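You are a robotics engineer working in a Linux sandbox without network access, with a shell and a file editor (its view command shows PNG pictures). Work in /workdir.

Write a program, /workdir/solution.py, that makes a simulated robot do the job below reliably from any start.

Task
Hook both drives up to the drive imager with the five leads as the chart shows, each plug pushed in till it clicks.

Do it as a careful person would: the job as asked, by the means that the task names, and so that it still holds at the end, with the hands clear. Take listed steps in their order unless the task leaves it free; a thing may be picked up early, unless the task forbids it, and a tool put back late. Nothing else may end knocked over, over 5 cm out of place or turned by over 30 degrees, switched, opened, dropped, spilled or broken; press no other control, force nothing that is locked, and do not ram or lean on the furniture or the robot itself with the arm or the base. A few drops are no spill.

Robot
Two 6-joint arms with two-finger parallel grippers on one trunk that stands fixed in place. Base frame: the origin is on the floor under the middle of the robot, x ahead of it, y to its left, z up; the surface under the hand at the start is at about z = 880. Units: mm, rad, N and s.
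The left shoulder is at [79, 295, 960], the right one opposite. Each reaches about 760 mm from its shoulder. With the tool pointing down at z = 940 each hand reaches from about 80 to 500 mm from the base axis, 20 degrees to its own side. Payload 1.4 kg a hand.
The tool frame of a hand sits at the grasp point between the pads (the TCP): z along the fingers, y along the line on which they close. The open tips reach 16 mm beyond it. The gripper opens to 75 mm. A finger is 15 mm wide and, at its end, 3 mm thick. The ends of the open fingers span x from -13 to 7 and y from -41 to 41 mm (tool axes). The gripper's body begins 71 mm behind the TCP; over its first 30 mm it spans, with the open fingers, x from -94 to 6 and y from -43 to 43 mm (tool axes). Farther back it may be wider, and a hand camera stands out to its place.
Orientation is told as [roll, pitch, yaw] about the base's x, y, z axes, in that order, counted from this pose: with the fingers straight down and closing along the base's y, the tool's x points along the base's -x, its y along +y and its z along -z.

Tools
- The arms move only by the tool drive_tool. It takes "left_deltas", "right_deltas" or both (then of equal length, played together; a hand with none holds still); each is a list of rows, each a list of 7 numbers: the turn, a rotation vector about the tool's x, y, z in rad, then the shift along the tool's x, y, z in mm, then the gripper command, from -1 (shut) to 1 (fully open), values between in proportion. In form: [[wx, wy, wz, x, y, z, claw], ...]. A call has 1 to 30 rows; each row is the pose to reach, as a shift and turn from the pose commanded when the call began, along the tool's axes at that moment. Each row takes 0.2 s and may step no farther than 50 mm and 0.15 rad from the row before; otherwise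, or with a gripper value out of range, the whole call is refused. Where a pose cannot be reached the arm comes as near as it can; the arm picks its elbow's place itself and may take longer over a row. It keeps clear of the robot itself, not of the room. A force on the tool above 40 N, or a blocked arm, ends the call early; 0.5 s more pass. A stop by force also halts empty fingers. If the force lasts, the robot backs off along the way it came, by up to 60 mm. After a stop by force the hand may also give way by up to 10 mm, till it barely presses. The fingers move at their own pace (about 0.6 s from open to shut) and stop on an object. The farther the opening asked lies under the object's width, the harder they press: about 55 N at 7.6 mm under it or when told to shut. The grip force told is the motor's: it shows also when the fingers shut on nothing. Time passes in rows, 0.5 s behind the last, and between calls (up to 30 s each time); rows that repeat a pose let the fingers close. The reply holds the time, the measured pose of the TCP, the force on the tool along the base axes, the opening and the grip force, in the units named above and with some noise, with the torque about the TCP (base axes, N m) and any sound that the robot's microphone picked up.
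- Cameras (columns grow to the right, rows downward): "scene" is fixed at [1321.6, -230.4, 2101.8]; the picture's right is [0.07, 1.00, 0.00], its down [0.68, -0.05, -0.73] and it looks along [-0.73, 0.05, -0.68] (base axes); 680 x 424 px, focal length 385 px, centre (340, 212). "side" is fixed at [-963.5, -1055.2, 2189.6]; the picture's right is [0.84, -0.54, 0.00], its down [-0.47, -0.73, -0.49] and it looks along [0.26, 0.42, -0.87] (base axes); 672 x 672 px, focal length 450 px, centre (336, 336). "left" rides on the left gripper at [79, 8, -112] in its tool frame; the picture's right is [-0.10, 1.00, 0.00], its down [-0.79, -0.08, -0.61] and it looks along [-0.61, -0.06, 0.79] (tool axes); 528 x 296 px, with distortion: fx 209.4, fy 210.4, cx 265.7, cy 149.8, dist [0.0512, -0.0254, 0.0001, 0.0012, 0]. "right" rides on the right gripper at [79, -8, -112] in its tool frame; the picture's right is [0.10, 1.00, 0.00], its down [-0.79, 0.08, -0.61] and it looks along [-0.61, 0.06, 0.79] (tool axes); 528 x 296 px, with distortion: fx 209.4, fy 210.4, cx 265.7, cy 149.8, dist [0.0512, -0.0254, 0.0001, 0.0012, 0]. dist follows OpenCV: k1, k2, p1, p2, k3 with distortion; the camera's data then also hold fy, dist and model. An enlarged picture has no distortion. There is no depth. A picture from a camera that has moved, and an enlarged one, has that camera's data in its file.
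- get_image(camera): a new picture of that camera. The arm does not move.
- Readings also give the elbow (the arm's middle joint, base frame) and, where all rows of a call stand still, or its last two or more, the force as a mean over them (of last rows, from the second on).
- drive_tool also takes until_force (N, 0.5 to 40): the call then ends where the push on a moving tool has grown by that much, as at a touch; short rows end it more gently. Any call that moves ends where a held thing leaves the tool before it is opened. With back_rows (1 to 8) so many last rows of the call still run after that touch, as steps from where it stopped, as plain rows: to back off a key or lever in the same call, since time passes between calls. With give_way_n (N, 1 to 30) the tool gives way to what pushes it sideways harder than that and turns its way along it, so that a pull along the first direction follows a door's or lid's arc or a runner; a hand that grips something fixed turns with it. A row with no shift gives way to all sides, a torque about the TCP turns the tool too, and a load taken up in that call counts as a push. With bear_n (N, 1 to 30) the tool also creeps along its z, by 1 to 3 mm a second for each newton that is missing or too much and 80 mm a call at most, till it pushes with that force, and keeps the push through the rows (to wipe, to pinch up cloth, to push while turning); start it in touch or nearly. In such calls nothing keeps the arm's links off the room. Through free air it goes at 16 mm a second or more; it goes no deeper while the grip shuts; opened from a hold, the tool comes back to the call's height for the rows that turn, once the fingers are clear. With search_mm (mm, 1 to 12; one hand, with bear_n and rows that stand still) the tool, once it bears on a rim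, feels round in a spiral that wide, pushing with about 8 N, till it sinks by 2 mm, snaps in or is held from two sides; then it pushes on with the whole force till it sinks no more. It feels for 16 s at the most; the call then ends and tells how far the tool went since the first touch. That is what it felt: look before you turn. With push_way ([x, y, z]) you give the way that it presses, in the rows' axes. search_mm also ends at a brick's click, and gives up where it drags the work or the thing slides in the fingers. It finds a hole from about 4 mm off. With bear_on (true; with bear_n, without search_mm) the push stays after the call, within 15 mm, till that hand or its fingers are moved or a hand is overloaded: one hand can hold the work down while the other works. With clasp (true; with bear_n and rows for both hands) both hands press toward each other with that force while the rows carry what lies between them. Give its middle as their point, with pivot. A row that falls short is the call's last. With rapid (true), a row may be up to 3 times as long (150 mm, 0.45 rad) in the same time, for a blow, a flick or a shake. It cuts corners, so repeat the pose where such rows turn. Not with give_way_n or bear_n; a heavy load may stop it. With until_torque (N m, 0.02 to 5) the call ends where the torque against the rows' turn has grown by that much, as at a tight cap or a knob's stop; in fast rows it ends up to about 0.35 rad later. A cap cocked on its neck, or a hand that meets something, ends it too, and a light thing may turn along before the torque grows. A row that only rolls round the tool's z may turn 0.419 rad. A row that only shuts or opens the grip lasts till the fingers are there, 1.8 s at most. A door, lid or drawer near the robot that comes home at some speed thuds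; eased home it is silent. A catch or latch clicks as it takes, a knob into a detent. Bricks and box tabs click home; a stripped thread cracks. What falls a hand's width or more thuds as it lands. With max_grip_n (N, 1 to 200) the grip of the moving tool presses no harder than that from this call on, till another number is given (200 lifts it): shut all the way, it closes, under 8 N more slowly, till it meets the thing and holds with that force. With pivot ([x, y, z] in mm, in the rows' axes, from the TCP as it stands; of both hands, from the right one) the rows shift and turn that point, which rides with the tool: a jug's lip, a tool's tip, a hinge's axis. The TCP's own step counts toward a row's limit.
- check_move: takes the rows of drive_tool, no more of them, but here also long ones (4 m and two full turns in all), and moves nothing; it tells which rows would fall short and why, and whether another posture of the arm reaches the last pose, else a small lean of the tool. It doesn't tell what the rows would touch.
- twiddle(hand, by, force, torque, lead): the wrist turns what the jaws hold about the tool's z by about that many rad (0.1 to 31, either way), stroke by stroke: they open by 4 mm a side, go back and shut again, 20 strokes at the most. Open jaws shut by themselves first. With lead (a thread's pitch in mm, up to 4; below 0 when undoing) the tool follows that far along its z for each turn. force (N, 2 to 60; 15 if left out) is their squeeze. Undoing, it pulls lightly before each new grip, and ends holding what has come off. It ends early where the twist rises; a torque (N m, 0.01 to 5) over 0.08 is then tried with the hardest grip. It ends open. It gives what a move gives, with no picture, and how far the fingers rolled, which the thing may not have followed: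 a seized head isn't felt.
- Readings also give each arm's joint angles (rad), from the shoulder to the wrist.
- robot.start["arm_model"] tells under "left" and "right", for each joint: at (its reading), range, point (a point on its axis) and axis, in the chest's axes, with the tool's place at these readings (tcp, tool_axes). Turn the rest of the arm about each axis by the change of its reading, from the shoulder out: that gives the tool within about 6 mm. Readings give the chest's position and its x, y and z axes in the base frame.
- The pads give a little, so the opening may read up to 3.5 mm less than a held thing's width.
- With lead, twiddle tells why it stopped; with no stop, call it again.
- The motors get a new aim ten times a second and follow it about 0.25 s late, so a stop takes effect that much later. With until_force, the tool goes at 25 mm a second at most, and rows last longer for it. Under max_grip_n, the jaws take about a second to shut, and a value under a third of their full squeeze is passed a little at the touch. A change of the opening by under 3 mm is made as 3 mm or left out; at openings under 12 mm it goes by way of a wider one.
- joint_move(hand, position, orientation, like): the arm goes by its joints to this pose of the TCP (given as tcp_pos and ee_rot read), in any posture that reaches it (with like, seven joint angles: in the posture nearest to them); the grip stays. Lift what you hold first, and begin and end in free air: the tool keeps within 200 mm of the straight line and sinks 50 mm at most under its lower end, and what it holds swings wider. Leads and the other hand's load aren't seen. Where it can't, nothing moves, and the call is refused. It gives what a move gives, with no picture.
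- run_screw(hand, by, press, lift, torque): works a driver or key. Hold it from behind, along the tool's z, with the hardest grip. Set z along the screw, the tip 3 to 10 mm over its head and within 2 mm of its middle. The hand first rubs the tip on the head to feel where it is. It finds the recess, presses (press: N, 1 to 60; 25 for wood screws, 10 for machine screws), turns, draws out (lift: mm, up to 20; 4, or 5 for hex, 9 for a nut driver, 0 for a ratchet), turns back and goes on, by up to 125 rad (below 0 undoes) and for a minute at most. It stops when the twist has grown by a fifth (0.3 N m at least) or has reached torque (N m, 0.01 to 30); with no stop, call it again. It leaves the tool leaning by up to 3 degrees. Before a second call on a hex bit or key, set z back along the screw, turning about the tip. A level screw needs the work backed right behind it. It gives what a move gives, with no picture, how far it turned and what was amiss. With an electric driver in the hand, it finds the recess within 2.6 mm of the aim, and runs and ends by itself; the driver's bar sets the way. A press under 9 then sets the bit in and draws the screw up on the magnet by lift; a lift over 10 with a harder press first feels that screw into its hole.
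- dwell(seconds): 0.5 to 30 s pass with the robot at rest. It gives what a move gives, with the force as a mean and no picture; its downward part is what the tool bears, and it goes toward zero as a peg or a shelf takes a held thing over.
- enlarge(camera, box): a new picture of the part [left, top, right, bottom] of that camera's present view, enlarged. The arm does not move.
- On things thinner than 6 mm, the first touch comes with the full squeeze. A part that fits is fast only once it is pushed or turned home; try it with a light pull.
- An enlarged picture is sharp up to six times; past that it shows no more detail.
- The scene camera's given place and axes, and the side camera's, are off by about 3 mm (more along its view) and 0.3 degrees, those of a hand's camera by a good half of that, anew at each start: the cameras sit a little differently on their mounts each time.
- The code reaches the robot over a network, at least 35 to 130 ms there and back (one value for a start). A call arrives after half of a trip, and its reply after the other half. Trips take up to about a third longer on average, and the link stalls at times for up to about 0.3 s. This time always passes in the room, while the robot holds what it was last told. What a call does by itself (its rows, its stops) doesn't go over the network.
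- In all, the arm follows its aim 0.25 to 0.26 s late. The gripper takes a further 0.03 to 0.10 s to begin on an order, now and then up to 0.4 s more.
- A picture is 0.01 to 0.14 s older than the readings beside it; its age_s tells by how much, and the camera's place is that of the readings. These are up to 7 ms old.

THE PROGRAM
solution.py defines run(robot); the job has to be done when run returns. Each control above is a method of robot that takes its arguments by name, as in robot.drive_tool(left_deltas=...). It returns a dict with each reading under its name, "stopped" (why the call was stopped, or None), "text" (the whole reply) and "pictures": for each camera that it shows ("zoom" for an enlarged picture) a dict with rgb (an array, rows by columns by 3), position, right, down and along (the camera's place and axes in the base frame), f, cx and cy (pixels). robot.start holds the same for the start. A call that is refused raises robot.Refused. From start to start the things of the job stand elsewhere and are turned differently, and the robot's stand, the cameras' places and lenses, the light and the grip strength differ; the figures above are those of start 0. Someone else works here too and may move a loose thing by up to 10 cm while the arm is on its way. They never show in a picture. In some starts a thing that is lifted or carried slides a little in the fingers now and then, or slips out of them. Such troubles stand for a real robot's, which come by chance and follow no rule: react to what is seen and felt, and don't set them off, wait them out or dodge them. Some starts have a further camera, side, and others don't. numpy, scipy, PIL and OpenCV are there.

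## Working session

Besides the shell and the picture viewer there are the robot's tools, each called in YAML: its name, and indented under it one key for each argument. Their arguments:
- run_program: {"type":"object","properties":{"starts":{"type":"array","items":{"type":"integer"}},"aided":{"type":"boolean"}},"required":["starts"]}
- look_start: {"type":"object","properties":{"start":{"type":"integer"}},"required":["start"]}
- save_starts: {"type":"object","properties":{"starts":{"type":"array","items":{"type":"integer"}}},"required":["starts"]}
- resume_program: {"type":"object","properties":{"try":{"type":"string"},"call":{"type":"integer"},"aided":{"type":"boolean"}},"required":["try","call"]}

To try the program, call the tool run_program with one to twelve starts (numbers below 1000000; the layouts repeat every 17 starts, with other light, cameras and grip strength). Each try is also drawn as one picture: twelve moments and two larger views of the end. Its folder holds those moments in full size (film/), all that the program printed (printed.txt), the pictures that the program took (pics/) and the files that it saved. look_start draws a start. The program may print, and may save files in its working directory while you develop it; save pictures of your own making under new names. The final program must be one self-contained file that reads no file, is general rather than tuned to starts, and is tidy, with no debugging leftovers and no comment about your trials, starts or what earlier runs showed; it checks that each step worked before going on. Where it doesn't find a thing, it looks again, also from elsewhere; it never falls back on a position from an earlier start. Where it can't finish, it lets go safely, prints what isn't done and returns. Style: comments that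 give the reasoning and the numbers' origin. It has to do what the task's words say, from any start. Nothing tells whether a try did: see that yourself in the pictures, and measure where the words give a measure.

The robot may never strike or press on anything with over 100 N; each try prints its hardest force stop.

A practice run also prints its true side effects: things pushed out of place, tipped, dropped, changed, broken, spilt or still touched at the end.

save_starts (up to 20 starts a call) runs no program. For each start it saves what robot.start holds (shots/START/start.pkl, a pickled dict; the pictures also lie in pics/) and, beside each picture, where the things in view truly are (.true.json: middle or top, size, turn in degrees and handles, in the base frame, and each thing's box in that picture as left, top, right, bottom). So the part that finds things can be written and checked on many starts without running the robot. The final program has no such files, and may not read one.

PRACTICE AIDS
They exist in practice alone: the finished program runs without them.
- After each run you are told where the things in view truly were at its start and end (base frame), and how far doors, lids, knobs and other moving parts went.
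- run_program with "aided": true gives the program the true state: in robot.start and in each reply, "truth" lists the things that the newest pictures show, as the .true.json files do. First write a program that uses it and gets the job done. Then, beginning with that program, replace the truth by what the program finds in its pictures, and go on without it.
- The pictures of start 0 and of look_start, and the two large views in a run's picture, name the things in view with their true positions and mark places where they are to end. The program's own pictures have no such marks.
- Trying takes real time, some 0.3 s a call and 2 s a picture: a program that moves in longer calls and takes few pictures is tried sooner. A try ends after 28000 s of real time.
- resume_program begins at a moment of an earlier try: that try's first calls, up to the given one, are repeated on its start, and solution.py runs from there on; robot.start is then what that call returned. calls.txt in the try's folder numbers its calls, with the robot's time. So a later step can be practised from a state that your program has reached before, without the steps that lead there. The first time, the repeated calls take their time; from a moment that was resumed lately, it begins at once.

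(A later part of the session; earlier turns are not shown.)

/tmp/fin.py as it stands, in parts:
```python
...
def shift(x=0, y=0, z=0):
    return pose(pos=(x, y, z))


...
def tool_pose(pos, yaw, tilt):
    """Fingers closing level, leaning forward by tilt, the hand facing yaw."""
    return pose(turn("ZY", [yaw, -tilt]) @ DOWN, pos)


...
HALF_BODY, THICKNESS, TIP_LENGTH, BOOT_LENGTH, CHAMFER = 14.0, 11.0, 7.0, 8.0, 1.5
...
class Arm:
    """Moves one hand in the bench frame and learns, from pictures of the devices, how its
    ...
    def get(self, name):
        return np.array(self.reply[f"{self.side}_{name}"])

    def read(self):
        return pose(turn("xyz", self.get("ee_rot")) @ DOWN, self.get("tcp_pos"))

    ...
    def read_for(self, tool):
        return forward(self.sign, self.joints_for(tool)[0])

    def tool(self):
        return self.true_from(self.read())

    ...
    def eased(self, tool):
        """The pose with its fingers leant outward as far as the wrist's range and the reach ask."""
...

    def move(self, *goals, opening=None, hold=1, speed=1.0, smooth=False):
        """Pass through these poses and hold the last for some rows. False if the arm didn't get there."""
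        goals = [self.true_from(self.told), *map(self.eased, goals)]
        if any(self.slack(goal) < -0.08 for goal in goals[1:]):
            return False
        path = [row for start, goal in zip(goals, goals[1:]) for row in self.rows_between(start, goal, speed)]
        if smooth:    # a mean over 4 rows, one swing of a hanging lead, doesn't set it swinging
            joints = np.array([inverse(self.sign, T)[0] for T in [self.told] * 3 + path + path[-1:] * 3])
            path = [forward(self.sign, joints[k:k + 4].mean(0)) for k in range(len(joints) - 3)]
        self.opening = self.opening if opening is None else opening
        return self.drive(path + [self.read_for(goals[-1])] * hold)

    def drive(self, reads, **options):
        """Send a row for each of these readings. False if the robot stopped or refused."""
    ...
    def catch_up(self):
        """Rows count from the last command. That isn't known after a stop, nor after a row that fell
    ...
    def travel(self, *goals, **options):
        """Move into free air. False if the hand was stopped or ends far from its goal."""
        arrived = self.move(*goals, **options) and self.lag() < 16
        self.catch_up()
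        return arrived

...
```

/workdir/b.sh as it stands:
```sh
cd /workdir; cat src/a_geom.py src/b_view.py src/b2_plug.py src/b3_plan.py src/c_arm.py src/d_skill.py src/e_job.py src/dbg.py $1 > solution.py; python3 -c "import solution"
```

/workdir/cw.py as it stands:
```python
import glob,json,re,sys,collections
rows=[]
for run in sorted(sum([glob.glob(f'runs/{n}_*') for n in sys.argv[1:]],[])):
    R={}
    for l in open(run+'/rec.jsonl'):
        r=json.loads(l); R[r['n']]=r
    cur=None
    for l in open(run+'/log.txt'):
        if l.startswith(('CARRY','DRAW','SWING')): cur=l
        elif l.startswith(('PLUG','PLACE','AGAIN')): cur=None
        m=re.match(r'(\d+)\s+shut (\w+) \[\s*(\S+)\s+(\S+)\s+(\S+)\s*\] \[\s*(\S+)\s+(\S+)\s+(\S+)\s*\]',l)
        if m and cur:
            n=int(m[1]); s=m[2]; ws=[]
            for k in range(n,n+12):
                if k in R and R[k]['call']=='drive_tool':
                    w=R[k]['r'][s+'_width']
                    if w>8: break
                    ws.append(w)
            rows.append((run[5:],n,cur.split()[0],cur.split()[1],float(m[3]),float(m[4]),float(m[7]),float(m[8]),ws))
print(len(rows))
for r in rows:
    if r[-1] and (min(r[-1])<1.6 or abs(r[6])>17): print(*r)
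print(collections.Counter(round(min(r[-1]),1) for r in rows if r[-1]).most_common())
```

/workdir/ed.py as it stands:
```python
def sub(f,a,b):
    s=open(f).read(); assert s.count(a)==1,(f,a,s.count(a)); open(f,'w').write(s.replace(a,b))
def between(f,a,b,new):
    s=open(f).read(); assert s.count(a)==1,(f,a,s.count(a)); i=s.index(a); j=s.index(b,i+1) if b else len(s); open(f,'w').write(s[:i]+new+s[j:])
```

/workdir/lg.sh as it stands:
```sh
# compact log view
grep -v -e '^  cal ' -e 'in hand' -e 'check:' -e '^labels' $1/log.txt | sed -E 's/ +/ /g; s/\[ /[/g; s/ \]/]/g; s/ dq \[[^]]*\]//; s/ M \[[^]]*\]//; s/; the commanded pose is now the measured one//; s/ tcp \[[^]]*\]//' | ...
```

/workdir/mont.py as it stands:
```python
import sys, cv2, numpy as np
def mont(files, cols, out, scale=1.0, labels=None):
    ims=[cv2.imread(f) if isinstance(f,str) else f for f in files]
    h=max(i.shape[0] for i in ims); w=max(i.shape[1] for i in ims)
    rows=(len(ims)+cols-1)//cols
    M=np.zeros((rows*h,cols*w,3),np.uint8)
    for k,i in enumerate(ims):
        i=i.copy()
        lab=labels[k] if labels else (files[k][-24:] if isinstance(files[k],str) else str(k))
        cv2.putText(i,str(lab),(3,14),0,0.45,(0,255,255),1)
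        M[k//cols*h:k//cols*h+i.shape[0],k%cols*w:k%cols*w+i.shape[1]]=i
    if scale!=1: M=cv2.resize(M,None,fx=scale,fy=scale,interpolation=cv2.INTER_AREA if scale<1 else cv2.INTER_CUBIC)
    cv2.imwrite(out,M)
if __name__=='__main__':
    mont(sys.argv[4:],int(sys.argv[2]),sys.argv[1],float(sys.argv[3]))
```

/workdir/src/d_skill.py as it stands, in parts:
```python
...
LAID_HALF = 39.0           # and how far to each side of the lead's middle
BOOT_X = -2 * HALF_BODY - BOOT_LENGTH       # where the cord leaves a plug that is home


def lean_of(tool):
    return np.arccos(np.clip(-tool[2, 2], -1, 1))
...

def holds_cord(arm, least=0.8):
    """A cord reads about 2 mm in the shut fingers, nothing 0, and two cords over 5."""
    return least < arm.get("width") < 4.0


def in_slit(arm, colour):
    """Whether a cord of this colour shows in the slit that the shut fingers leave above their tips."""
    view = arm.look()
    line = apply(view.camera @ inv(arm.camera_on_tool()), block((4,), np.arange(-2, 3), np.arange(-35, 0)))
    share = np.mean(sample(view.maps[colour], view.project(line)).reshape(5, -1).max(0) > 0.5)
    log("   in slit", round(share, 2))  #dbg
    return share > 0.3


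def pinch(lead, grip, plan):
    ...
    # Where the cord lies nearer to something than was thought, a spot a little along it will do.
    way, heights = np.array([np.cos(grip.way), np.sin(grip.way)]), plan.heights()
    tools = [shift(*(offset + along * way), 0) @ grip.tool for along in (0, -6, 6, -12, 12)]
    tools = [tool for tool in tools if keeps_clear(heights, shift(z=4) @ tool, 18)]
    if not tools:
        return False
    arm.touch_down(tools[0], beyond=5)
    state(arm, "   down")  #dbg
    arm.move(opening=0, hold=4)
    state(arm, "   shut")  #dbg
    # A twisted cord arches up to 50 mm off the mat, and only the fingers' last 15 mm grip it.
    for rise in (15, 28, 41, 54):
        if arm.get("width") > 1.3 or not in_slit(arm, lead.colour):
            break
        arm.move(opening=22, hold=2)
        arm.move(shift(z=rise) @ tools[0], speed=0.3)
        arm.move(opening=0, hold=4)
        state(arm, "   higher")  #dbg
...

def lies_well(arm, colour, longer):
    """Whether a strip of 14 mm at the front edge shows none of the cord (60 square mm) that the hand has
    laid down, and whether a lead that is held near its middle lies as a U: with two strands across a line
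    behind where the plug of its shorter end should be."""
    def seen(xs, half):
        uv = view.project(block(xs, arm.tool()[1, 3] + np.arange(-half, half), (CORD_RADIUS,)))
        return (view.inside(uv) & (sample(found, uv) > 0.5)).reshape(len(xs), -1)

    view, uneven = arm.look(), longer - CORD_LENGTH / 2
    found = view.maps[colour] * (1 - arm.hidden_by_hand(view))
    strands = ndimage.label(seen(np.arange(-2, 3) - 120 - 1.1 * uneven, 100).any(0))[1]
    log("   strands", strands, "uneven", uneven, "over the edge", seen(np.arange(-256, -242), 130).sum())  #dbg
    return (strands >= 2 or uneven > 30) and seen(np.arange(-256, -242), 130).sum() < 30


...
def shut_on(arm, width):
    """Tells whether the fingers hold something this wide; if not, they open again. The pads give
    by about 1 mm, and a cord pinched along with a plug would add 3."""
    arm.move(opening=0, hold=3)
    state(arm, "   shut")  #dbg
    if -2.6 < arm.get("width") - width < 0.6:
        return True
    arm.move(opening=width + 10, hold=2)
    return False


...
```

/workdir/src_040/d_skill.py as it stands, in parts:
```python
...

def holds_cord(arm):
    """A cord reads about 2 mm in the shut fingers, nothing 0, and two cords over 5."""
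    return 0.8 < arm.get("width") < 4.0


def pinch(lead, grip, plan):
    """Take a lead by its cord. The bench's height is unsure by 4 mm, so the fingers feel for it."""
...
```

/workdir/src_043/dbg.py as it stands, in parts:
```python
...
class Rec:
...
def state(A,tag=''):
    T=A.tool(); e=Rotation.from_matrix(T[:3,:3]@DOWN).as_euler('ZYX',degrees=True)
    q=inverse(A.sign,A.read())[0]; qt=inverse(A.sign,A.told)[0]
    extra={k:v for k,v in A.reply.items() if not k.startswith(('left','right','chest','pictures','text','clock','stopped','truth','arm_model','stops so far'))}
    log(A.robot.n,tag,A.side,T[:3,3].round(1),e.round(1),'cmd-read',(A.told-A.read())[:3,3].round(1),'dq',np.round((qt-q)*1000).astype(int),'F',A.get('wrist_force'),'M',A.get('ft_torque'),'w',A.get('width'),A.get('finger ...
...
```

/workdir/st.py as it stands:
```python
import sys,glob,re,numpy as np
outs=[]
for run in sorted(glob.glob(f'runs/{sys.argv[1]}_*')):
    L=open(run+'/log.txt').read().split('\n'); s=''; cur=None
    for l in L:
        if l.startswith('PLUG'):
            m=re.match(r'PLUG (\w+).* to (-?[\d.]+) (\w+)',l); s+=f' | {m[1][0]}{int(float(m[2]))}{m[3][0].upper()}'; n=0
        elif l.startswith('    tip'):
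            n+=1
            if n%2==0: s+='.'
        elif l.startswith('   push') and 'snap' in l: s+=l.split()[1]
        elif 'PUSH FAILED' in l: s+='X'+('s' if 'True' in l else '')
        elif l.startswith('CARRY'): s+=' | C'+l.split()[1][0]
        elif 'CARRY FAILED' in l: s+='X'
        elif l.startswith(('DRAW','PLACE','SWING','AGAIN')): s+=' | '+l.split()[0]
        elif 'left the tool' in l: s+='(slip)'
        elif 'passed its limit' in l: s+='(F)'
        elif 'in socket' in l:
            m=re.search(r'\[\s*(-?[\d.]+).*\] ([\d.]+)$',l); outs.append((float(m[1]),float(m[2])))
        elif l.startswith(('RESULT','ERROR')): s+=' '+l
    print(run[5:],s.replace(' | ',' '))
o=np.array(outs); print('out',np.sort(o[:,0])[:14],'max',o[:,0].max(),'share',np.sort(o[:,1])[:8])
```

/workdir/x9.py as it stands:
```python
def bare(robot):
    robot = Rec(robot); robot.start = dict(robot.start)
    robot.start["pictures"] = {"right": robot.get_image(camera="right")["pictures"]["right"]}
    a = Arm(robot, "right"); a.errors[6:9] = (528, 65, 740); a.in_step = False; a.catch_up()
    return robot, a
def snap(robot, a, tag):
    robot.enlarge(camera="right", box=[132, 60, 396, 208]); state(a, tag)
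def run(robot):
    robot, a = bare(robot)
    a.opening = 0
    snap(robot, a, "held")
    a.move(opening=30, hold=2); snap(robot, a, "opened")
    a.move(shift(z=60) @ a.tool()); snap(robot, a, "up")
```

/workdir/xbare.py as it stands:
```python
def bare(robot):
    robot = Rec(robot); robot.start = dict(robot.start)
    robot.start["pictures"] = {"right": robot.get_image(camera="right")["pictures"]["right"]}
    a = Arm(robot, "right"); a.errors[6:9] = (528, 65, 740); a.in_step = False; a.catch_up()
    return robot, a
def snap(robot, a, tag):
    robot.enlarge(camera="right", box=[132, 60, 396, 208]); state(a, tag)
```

View /workdir/v/m.png

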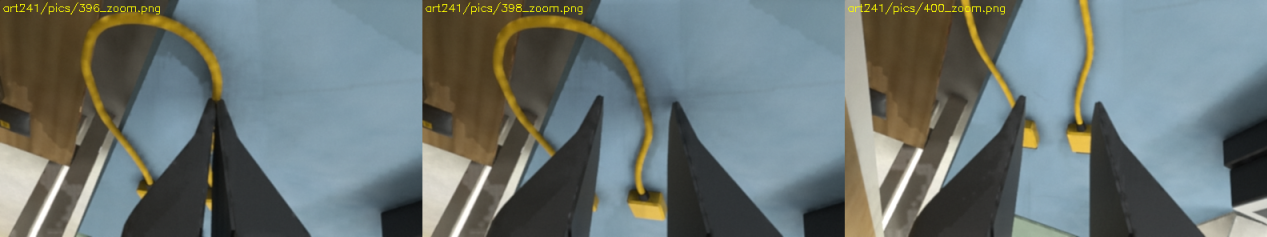

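```bash
cd /workdir; cat > xe.py <<'E'
def run(robot):
    robot = Rec(robot); robot.start = dict(robot.start)
    robot.start["pictures"] = {"right": robot.get_image(camera="right")["pictures"]["right"]}
    a = Arm(robot, "right"); a.errors[6:9] = (528, 65, 740)
    a.told = shift(1.3, -0.5, -14.9) @ a.read()
    a.opening = 0
    a.drive([a.told] * 7, max_grip_n=12); snap(robot, a, "shut")
    a.move(shift(z=12) @ a.tool(), speed=0.3); snap(robot, a, "lifted")
    a.catch_up()
    a.move(shift(z=30) @ a.tool(), speed=0.3); snap(robot, a, "lifted")
    p = [a.eased(tool_pose((x, y, z), np.pi / 2, 0)) for x, y, z in [(100, -345, 300), (-38, -176, 300), (-38, -176, 245)]]
    a.move(*p, speed=0.6, smooth=True, hold=3); snap(robot, a, "carried")
E
cat xbare.py xe.py > x9.py; sh b.sh x9.py
```

```text
(no output)
```

resume_program:
  try: "056_start241"
  call: 350

```text
start 241: the program ran to its end; ended at 492 s after 10 calls; force stops 0; side effects: wrig power b line is still touched; picture: runs/060_start241/film.png
truly, at the start (base frame, mm): red data lead middle [364.0, -42.0, 743.0]; red data plug middle [460.0, -49.0, 745.0], turned -111.0 degrees; red data plug middle [439.0, -102.0, 745.0], turned -111.0 degrees; yellow power lead middle [639.0, 427.0, 743.0]; yellow power plug middle [735.0, 420.0, 745.0], turned -110.0 degrees; yellow power plug middle [716.0, 368.0, 745.0], turned -110.0 degrees; green serial lead middle [358.0, 73.0, 744.0]; green serial plug middle [455.0, 75.0, 746.0], turned -106.0 degrees; green serial plug middle [438.0, 21.0, 745.0], turned -105.0 degrees; yellow power lead middle [676.0, -359.0, 742.0]; yellow power plug middle [736.0, -283.0, 745.0], turned -55.0 degrees; yellow power plug middle [768.0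, -329.0, 745.0], turned -55.0 degrees; blue data lead middle [388.0, 104.0, 743.0]; blue data plug middle [447.0, 178.0, 745.0], turned -60.0 degrees; blue data plug middle [484.0, 132.0, 745.0], turned -57.0 degrees; laser printer cord middle [634.0, -566.0, 937.0]
truly, at the end (base frame, mm): red data lead middle [432.0, 192.0, 760.0]; red data plug middle [516.0, 275.0, 776.0], turned -90.0 degrees; red data plug middle [516.0, 108.0, 776.0], turned -91.0 degrees; yellow power lead middle [430.0, 235.0, 761.0]; yellow power plug middle [516.0, 314.0, 776.0], turned -90.0 degrees; yellow power plug middle [516.0, 155.0, 776.0], turned -90.0 degrees; green serial lead middle [433.0, 155.0, 759.0]; green serial plug middle [515.0, 242.0, 776.0], turned -90.0 degrees; green serial plug middle [516.0, 68.0, 776.0], turned -90.0 degrees; yellow power lead middle [495.0, -129.0, 903.0]; yellow power plug middle [496.0, -73.0, 866.0], turned -92.0 degrees; yellow power plug middle [497.0, -138.0, 772.0], turned -92.0 degrees; blue data lead middle [367.0, -206.0, 743.0]; blue data plug middle [455.0, -169.0, 745.0], turned -87.0 degrees; blue data plug middle [464.0, -237.0, 745.0], turned -91.0 degrees; hook-up chart middle [824.0, 113.0, 873.0], turned -83.0 degrees
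```

```bash
cd /workdir; sh lg.sh runs/060_start241 130 | grep -v short; python3 mont.py v/m.png 4 0.6 $(ls runs/060_start241/pics/*_zoom.png | sort -V | tail -4)
```

```text
3 shut right [111.2 -404.4 16.9] [21.8 -21. -10.9] cmd-read [-1.5 -1.3 -13.2] F [-2.3 0.6 3.9] w 3.2 15.1 
5 lifted right [110.2 -402.9 25.6] [21.5 -20.4 -10.7] cmd-read [1. -1.5 3.3] F [-1.2 0.1 0.1] w 3.2 14.8 
7 lifted right [107.9 -401.4 46.8] [21.2 -20.5 -10.7] cmd-read [2.3 -1.5 8.8] F [0.1 -0.5 0.9] w 3.2 14.6 
10 carried right [-37.7 -174.6 244.5] [90. -4.5 -10.1] cmd-read [-0.3 -1.4 0.5] F [0.3 0.3 -1.2] w 3.2 15.2 
```

View /workdir/v/m.png

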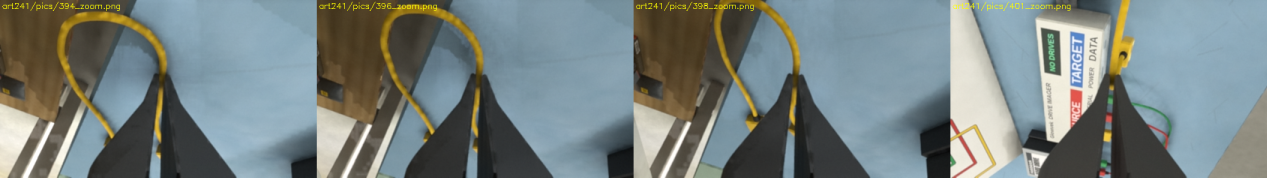

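```bash
cd /workdir; cp -r src src_056; cat > /tmp/e6.py <<'E'
from ed import *
sub('src/c_arm.py','def move(self, *goals, opening=None, hold=1, speed=1.0, smooth=False):','def move(self, *goals, opening=None, hold=1, speed=1.0, smooth=False, **options):')
sub('src/c_arm.py','return self.drive(path + [self.read_for(goals[-1])] * hold)','return self.drive(path + [self.read_for(goals[-1])] * hold, **options)')
sub('src/d_skill.py','''BOOT_X = -2 * HALF_BODY - BOOT_LENGTH       # where the cord leaves a plug that is home
''','''BOOT_X = -2 * HALF_BODY - BOOT_LENGTH       # where the cord leaves a plug that is home
# N. The full squeeze, which a plug needs, would kink a cord and press it out of the fingers' tips.
CORD_SQUEEZE, FULL_SQUEEZE = 12, 200
''')
between('src/d_skill.py','def holds_cord','def in_slit','''def holds_cord(arm):
    """A cord reads a good 3 mm in the shut fingers, nothing 0, and two cords over 6."""
    return 2.0 < arm.get("width") < 5.0


''')
between('src/d_skill.py','''    arm.move(opening=0, hold=4)
    state(arm, "   shut")''','def lies_well','''    arm.move(opening=0, hold=6, max_grip_n=CORD_SQUEEZE)
    state(arm, "   shut")  #dbg
    # A twisted cord arches up to 50 mm off the mat, and only the fingers' last 15 mm grip it.
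    for rise in (15, 28, 41, 54):
        if arm.get("width") > 2.0 or not in_slit(arm, lead.colour):
            break
        arm.move(opening=22, hold=4)
        arm.move(shift(z=rise) @ tools[0], speed=0.3)
        arm.move(opening=0, hold=6)
        state(arm, "   higher")  #dbg
    lifted = holds_cord(arm) and arm.move(shift(z=12) @ arm.tool(), speed=0.3, hold=0)
    arm.catch_up()
    return lifted and holds_cord(arm)


def release_cord(arm):
    arm.move(opening=30, hold=3)
    here = arm.tool()
    arm.travel(shift(z=max(0, 130 - here[2, 3])) @ here, max_grip_n=FULL_SQUEEZE)


''')
sub('src/d_skill.py','''    arm.move(opening=0, hold=3)
''','''    arm.move(opening=0, hold=3, max_grip_n=FULL_SQUEEZE)
''')
E
PYTHONPATH=. python3 /tmp/e6.py; sh b.sh; python3 final.py /tmp/fin.py; sh lg3.sh runs/056_start215 yellow 140 | awk '/imager target power/{c++} c==1' | head -50
```

```text
undefined set()
unused []
unused attrs []
1910 lines; 0 over 120
===== ('imager target power', 'target power')
320
325 yellow (90,-311,16) (106,-365,15)
CARRY yellow [98 -338] by right at [-46 -356] longer 174 to -114 cost 46 49
355 yellow (-132,-185,-75) (-116,-35,39 SIDE) [156, 114]
360 yellow (-132,-185,-75) (-116,-35,39 SIDE) [156, 114]
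370 yellow (-116,-36,39 SIDE) (-133,-183,-75) [120, 120]
CARRY yellow [-125 -110] by right at [-205 -122] longer 198 to -126 cost 184 190
398 yellow (-113,-54,43) (-88,-96,-10)
PLUG yellow [-113 -54 5] [43 -3 1] to -45 right tilt 0
422 yellow (-74,-124,-102) [300]
PLACE yellow [-74 -124. 5] [-102 2. -2] to [-110. -177. 5] ypr [-51 0. 0.] left [0, False] 0
448 yellow (-116,-160,-94) [300]
PLACE yellow [-116 -160 5] [-94 -0 -3] to [-70. -177. 5] ypr [-51 0. 0.] left [0, False] 0
484 yellow (-71,-168,-73) [300]
DRAW yellow left [-75 -94] 54 [-105. -60. 26.] [-127 0. -180.]
507 yellow (-131,-136,-109) [300]
PLACE yellow [-131 -136 5] [-109 -0 -3] to [-150. -177. 5] ypr [-51 0. 0.] left [0, False] 0
541 yellow (-137,-152,-97) [300]
PLACE yellow [-137 -152 5] [-97 0 -3] to [-130. -159. 5] ypr [-51 0. 0.] left [0, False] 0
576 yellow (-123,-151,-91) [300]
DRAW yellow right [-86 -51] 90 [-120. -23 26.] [116 0. 180.]
588 yellow (-123,-151,-92) [300]
PLACE yellow [-124. -151 5] [-92 -0 -3] to [-90. -159. 5] ypr [-51 0. 0.] left [0, False] 0
624 yellow (-90,-159,-67) [300]
PLUG yellow [-90 -159 5] [-67 -1 -2] to -185 right tilt 0
STOP (right hand): the arm was blocked
===== ('imager target data', 'target data')
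667
PLUG blue [-85 -230 5] [5 -0 -3] to -92 right tilt 0
690
PLUG blue [-72 -271 5] [-55 0 -0] to -229 right tilt 0
RESULT []
```

run_program:
  starts: [258]

```text
start 258: the program ran to its end; ended at 730 s after 543 calls; force stops 1, the hardest at 40 N; side effects: none; picture: runs/061_start258/film.png
truly, at the start (base frame, mm): red data lead middle [364.0, -42.0, 743.0]; red data plug middle [460.0, -49.0, 745.0], turned -111.0 degrees; red data plug middle [439.0, -101.0, 745.0], turned -111.0 degrees; yellow power lead middle [639.0, 427.0, 743.0]; yellow power plug middle [735.0, 420.0, 745.0], turned -110.0 degrees; yellow power plug middle [716.0, 368.0, 745.0], turned -110.0 degrees; green serial lead middle [358.0, 73.0, 744.0]; green serial plug middle [455.0, 75.0, 746.0], turned -106.0 degrees; green serial plug middle [438.0, 21.0, 745.0], turned -105.0 degrees; yellow power lead middle [677.0, -359.0, 742.0]; yellow power plug middle [736.0, -283.0, 745.0], turned -55.0 degrees; yellow power plug middle [768.0, -329.0, 745.0], turned -55.0 degrees; blue data lead middle [388.0, 104.0, 743.0]; blue data plug middle [447.0, 178.0, 745.0], turned -60.0 degrees; blue data plug middle [484.0, 132.0, 745.0], turned -57.0 degrees; laser printer cord middle [634.0, -566.0, 937.0]
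truly, at the end (base frame, mm): red data lead middle [433.0, 191.0, 758.0]; red data plug middle [516.0, 275.0, 776.0], turned -89.0 degrees; red data plug middle [516.0, 108.0, 776.0], turned -91.0 degrees; yellow power lead middle [431.0, 233.0, 759.0]; yellow power plug middle [516.0, 314.0, 776.0], turned -90.0 degrees; yellow power plug middle [516.0, 155.0, 776.0], turned -91.0 degrees; green serial lead middle [434.0, 156.0, 758.0]; green serial plug middle [516.0, 242.0, 776.0], turned -90.0 degrees; green serial plug middle [515.0, 69.0, 776.0], turned -92.0 degrees; yellow power lead middle [429.0, -50.0, 759.0]; yellow power plug middle [516.0, 20.0, 775.0], turned -90.0 degrees; yellow power plug middle [516.0, -120.0, 775.0], turned -90.0 degrees; blue data lead middle [428.0, -95.0, 759.0]; blue data plug middle [516.0, -27.0, 776.0], turned -90.0 degrees; blue data plug middle [516.0, -164.0, 776.0], turned -90.0 degrees
All ten plugs are home.
```

```bash
cd /workdir; python3 st.py 061; python3 cw.py 061; sh lg.sh runs/061_start258 150 | grep -E "CARRY|laid|strands" ; grep -c "CORD_SQUEEZE" solution.py; ls runs | tail -3
```

```text
061_start258  Cg Cb g177L.(F)26 g3L.38 Cr r43L..18 r210L.18 Cy y90L..32 y249L..26 Cy y-45RX y-45R.26 y-185R.32 b-92R.18 b-229R.18 RESULT []
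out [-0.6 -0.6 -0.5 -0.3 -0.2 -0.2 -0.1  0.2  0.2  0.4] max 0.4 share [0.8  0.81 0.82 0.82 0.85 0.85 0.85 0.88]
5
061_start258 363 CARRY yellow 108.8 -408.3 -20.3 -10.1 [3.0, 3.0, 3.0, 3.0, 3.0]
[(3.0, 3), (3.2, 2)]
CARRY green [-82.07 -16.98] by left at [-224.14 23.69] longer 150.0 lean 0.0 to 204.0 cost 0 31
34 laid left [-220.4 211.9 22.6] [-90.1 -0. 0.2] cmd-read [-1.6 0.1 -1.6] F [-0.5 0.3 1.1] w 3.2 11.7 
 strands 2 uneven 0.0 over the edge 0
CARRY blue [-63.52 89.99] by right at [-189.25 6.19] longer 150.0 lean 0.0 to -270.0 cost 0 24
65 laid right [-220.3 -278.5 22.7] [90. -0.5 -0.2] cmd-read [-1.7 0.5 -1.7] F [0.9 -0.1 -1.7] w 3.0 15.8 
 strands 2 uneven 0.0 over the edge 0
CARRY red [-79.49 -140.41] by left at [-220.22 -90.62] longer 150.0 lean 0.0 to 264.0 cost 0 39
154 laid left [-220.3 273.7 21.7] [-89.6 0.3 0.2] cmd-read [-1.7 -1.8 -0.7] F [1.6 0.5 2.3] w 3.2 12.9 
 strands 2 uneven 0.0 over the edge 0
CARRY yellow [197.34 329.75] by left at [54.03 381.84] longer 150.0 lean 0.0 to 294.0 cost 0 33
252 laid left [-219.5 301. 21.3] [-90.1 0.2 0.4] cmd-read [-2.5 1.1 -0.4] F [1.5 0.3 -0.8] w 3.0 24.8 
 strands 2 uneven 0.0 over the edge 0
CARRY yellow [225.26 -371.62] by right at [104.84 -412.3] longer 198.0 lean 0.38 to -114.0 cost 400 412
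368 laid right [-210.5 -121.8 24.4] [90. -0.3 -0.4] cmd-read [-0.7 -0.2 -3.4] F [-0.8 -1.1 0.4] w 3.0 12.3 
 strands 2 uneven 48.0 over the edge 0
2
059_start241
060_start241
061_start258
```

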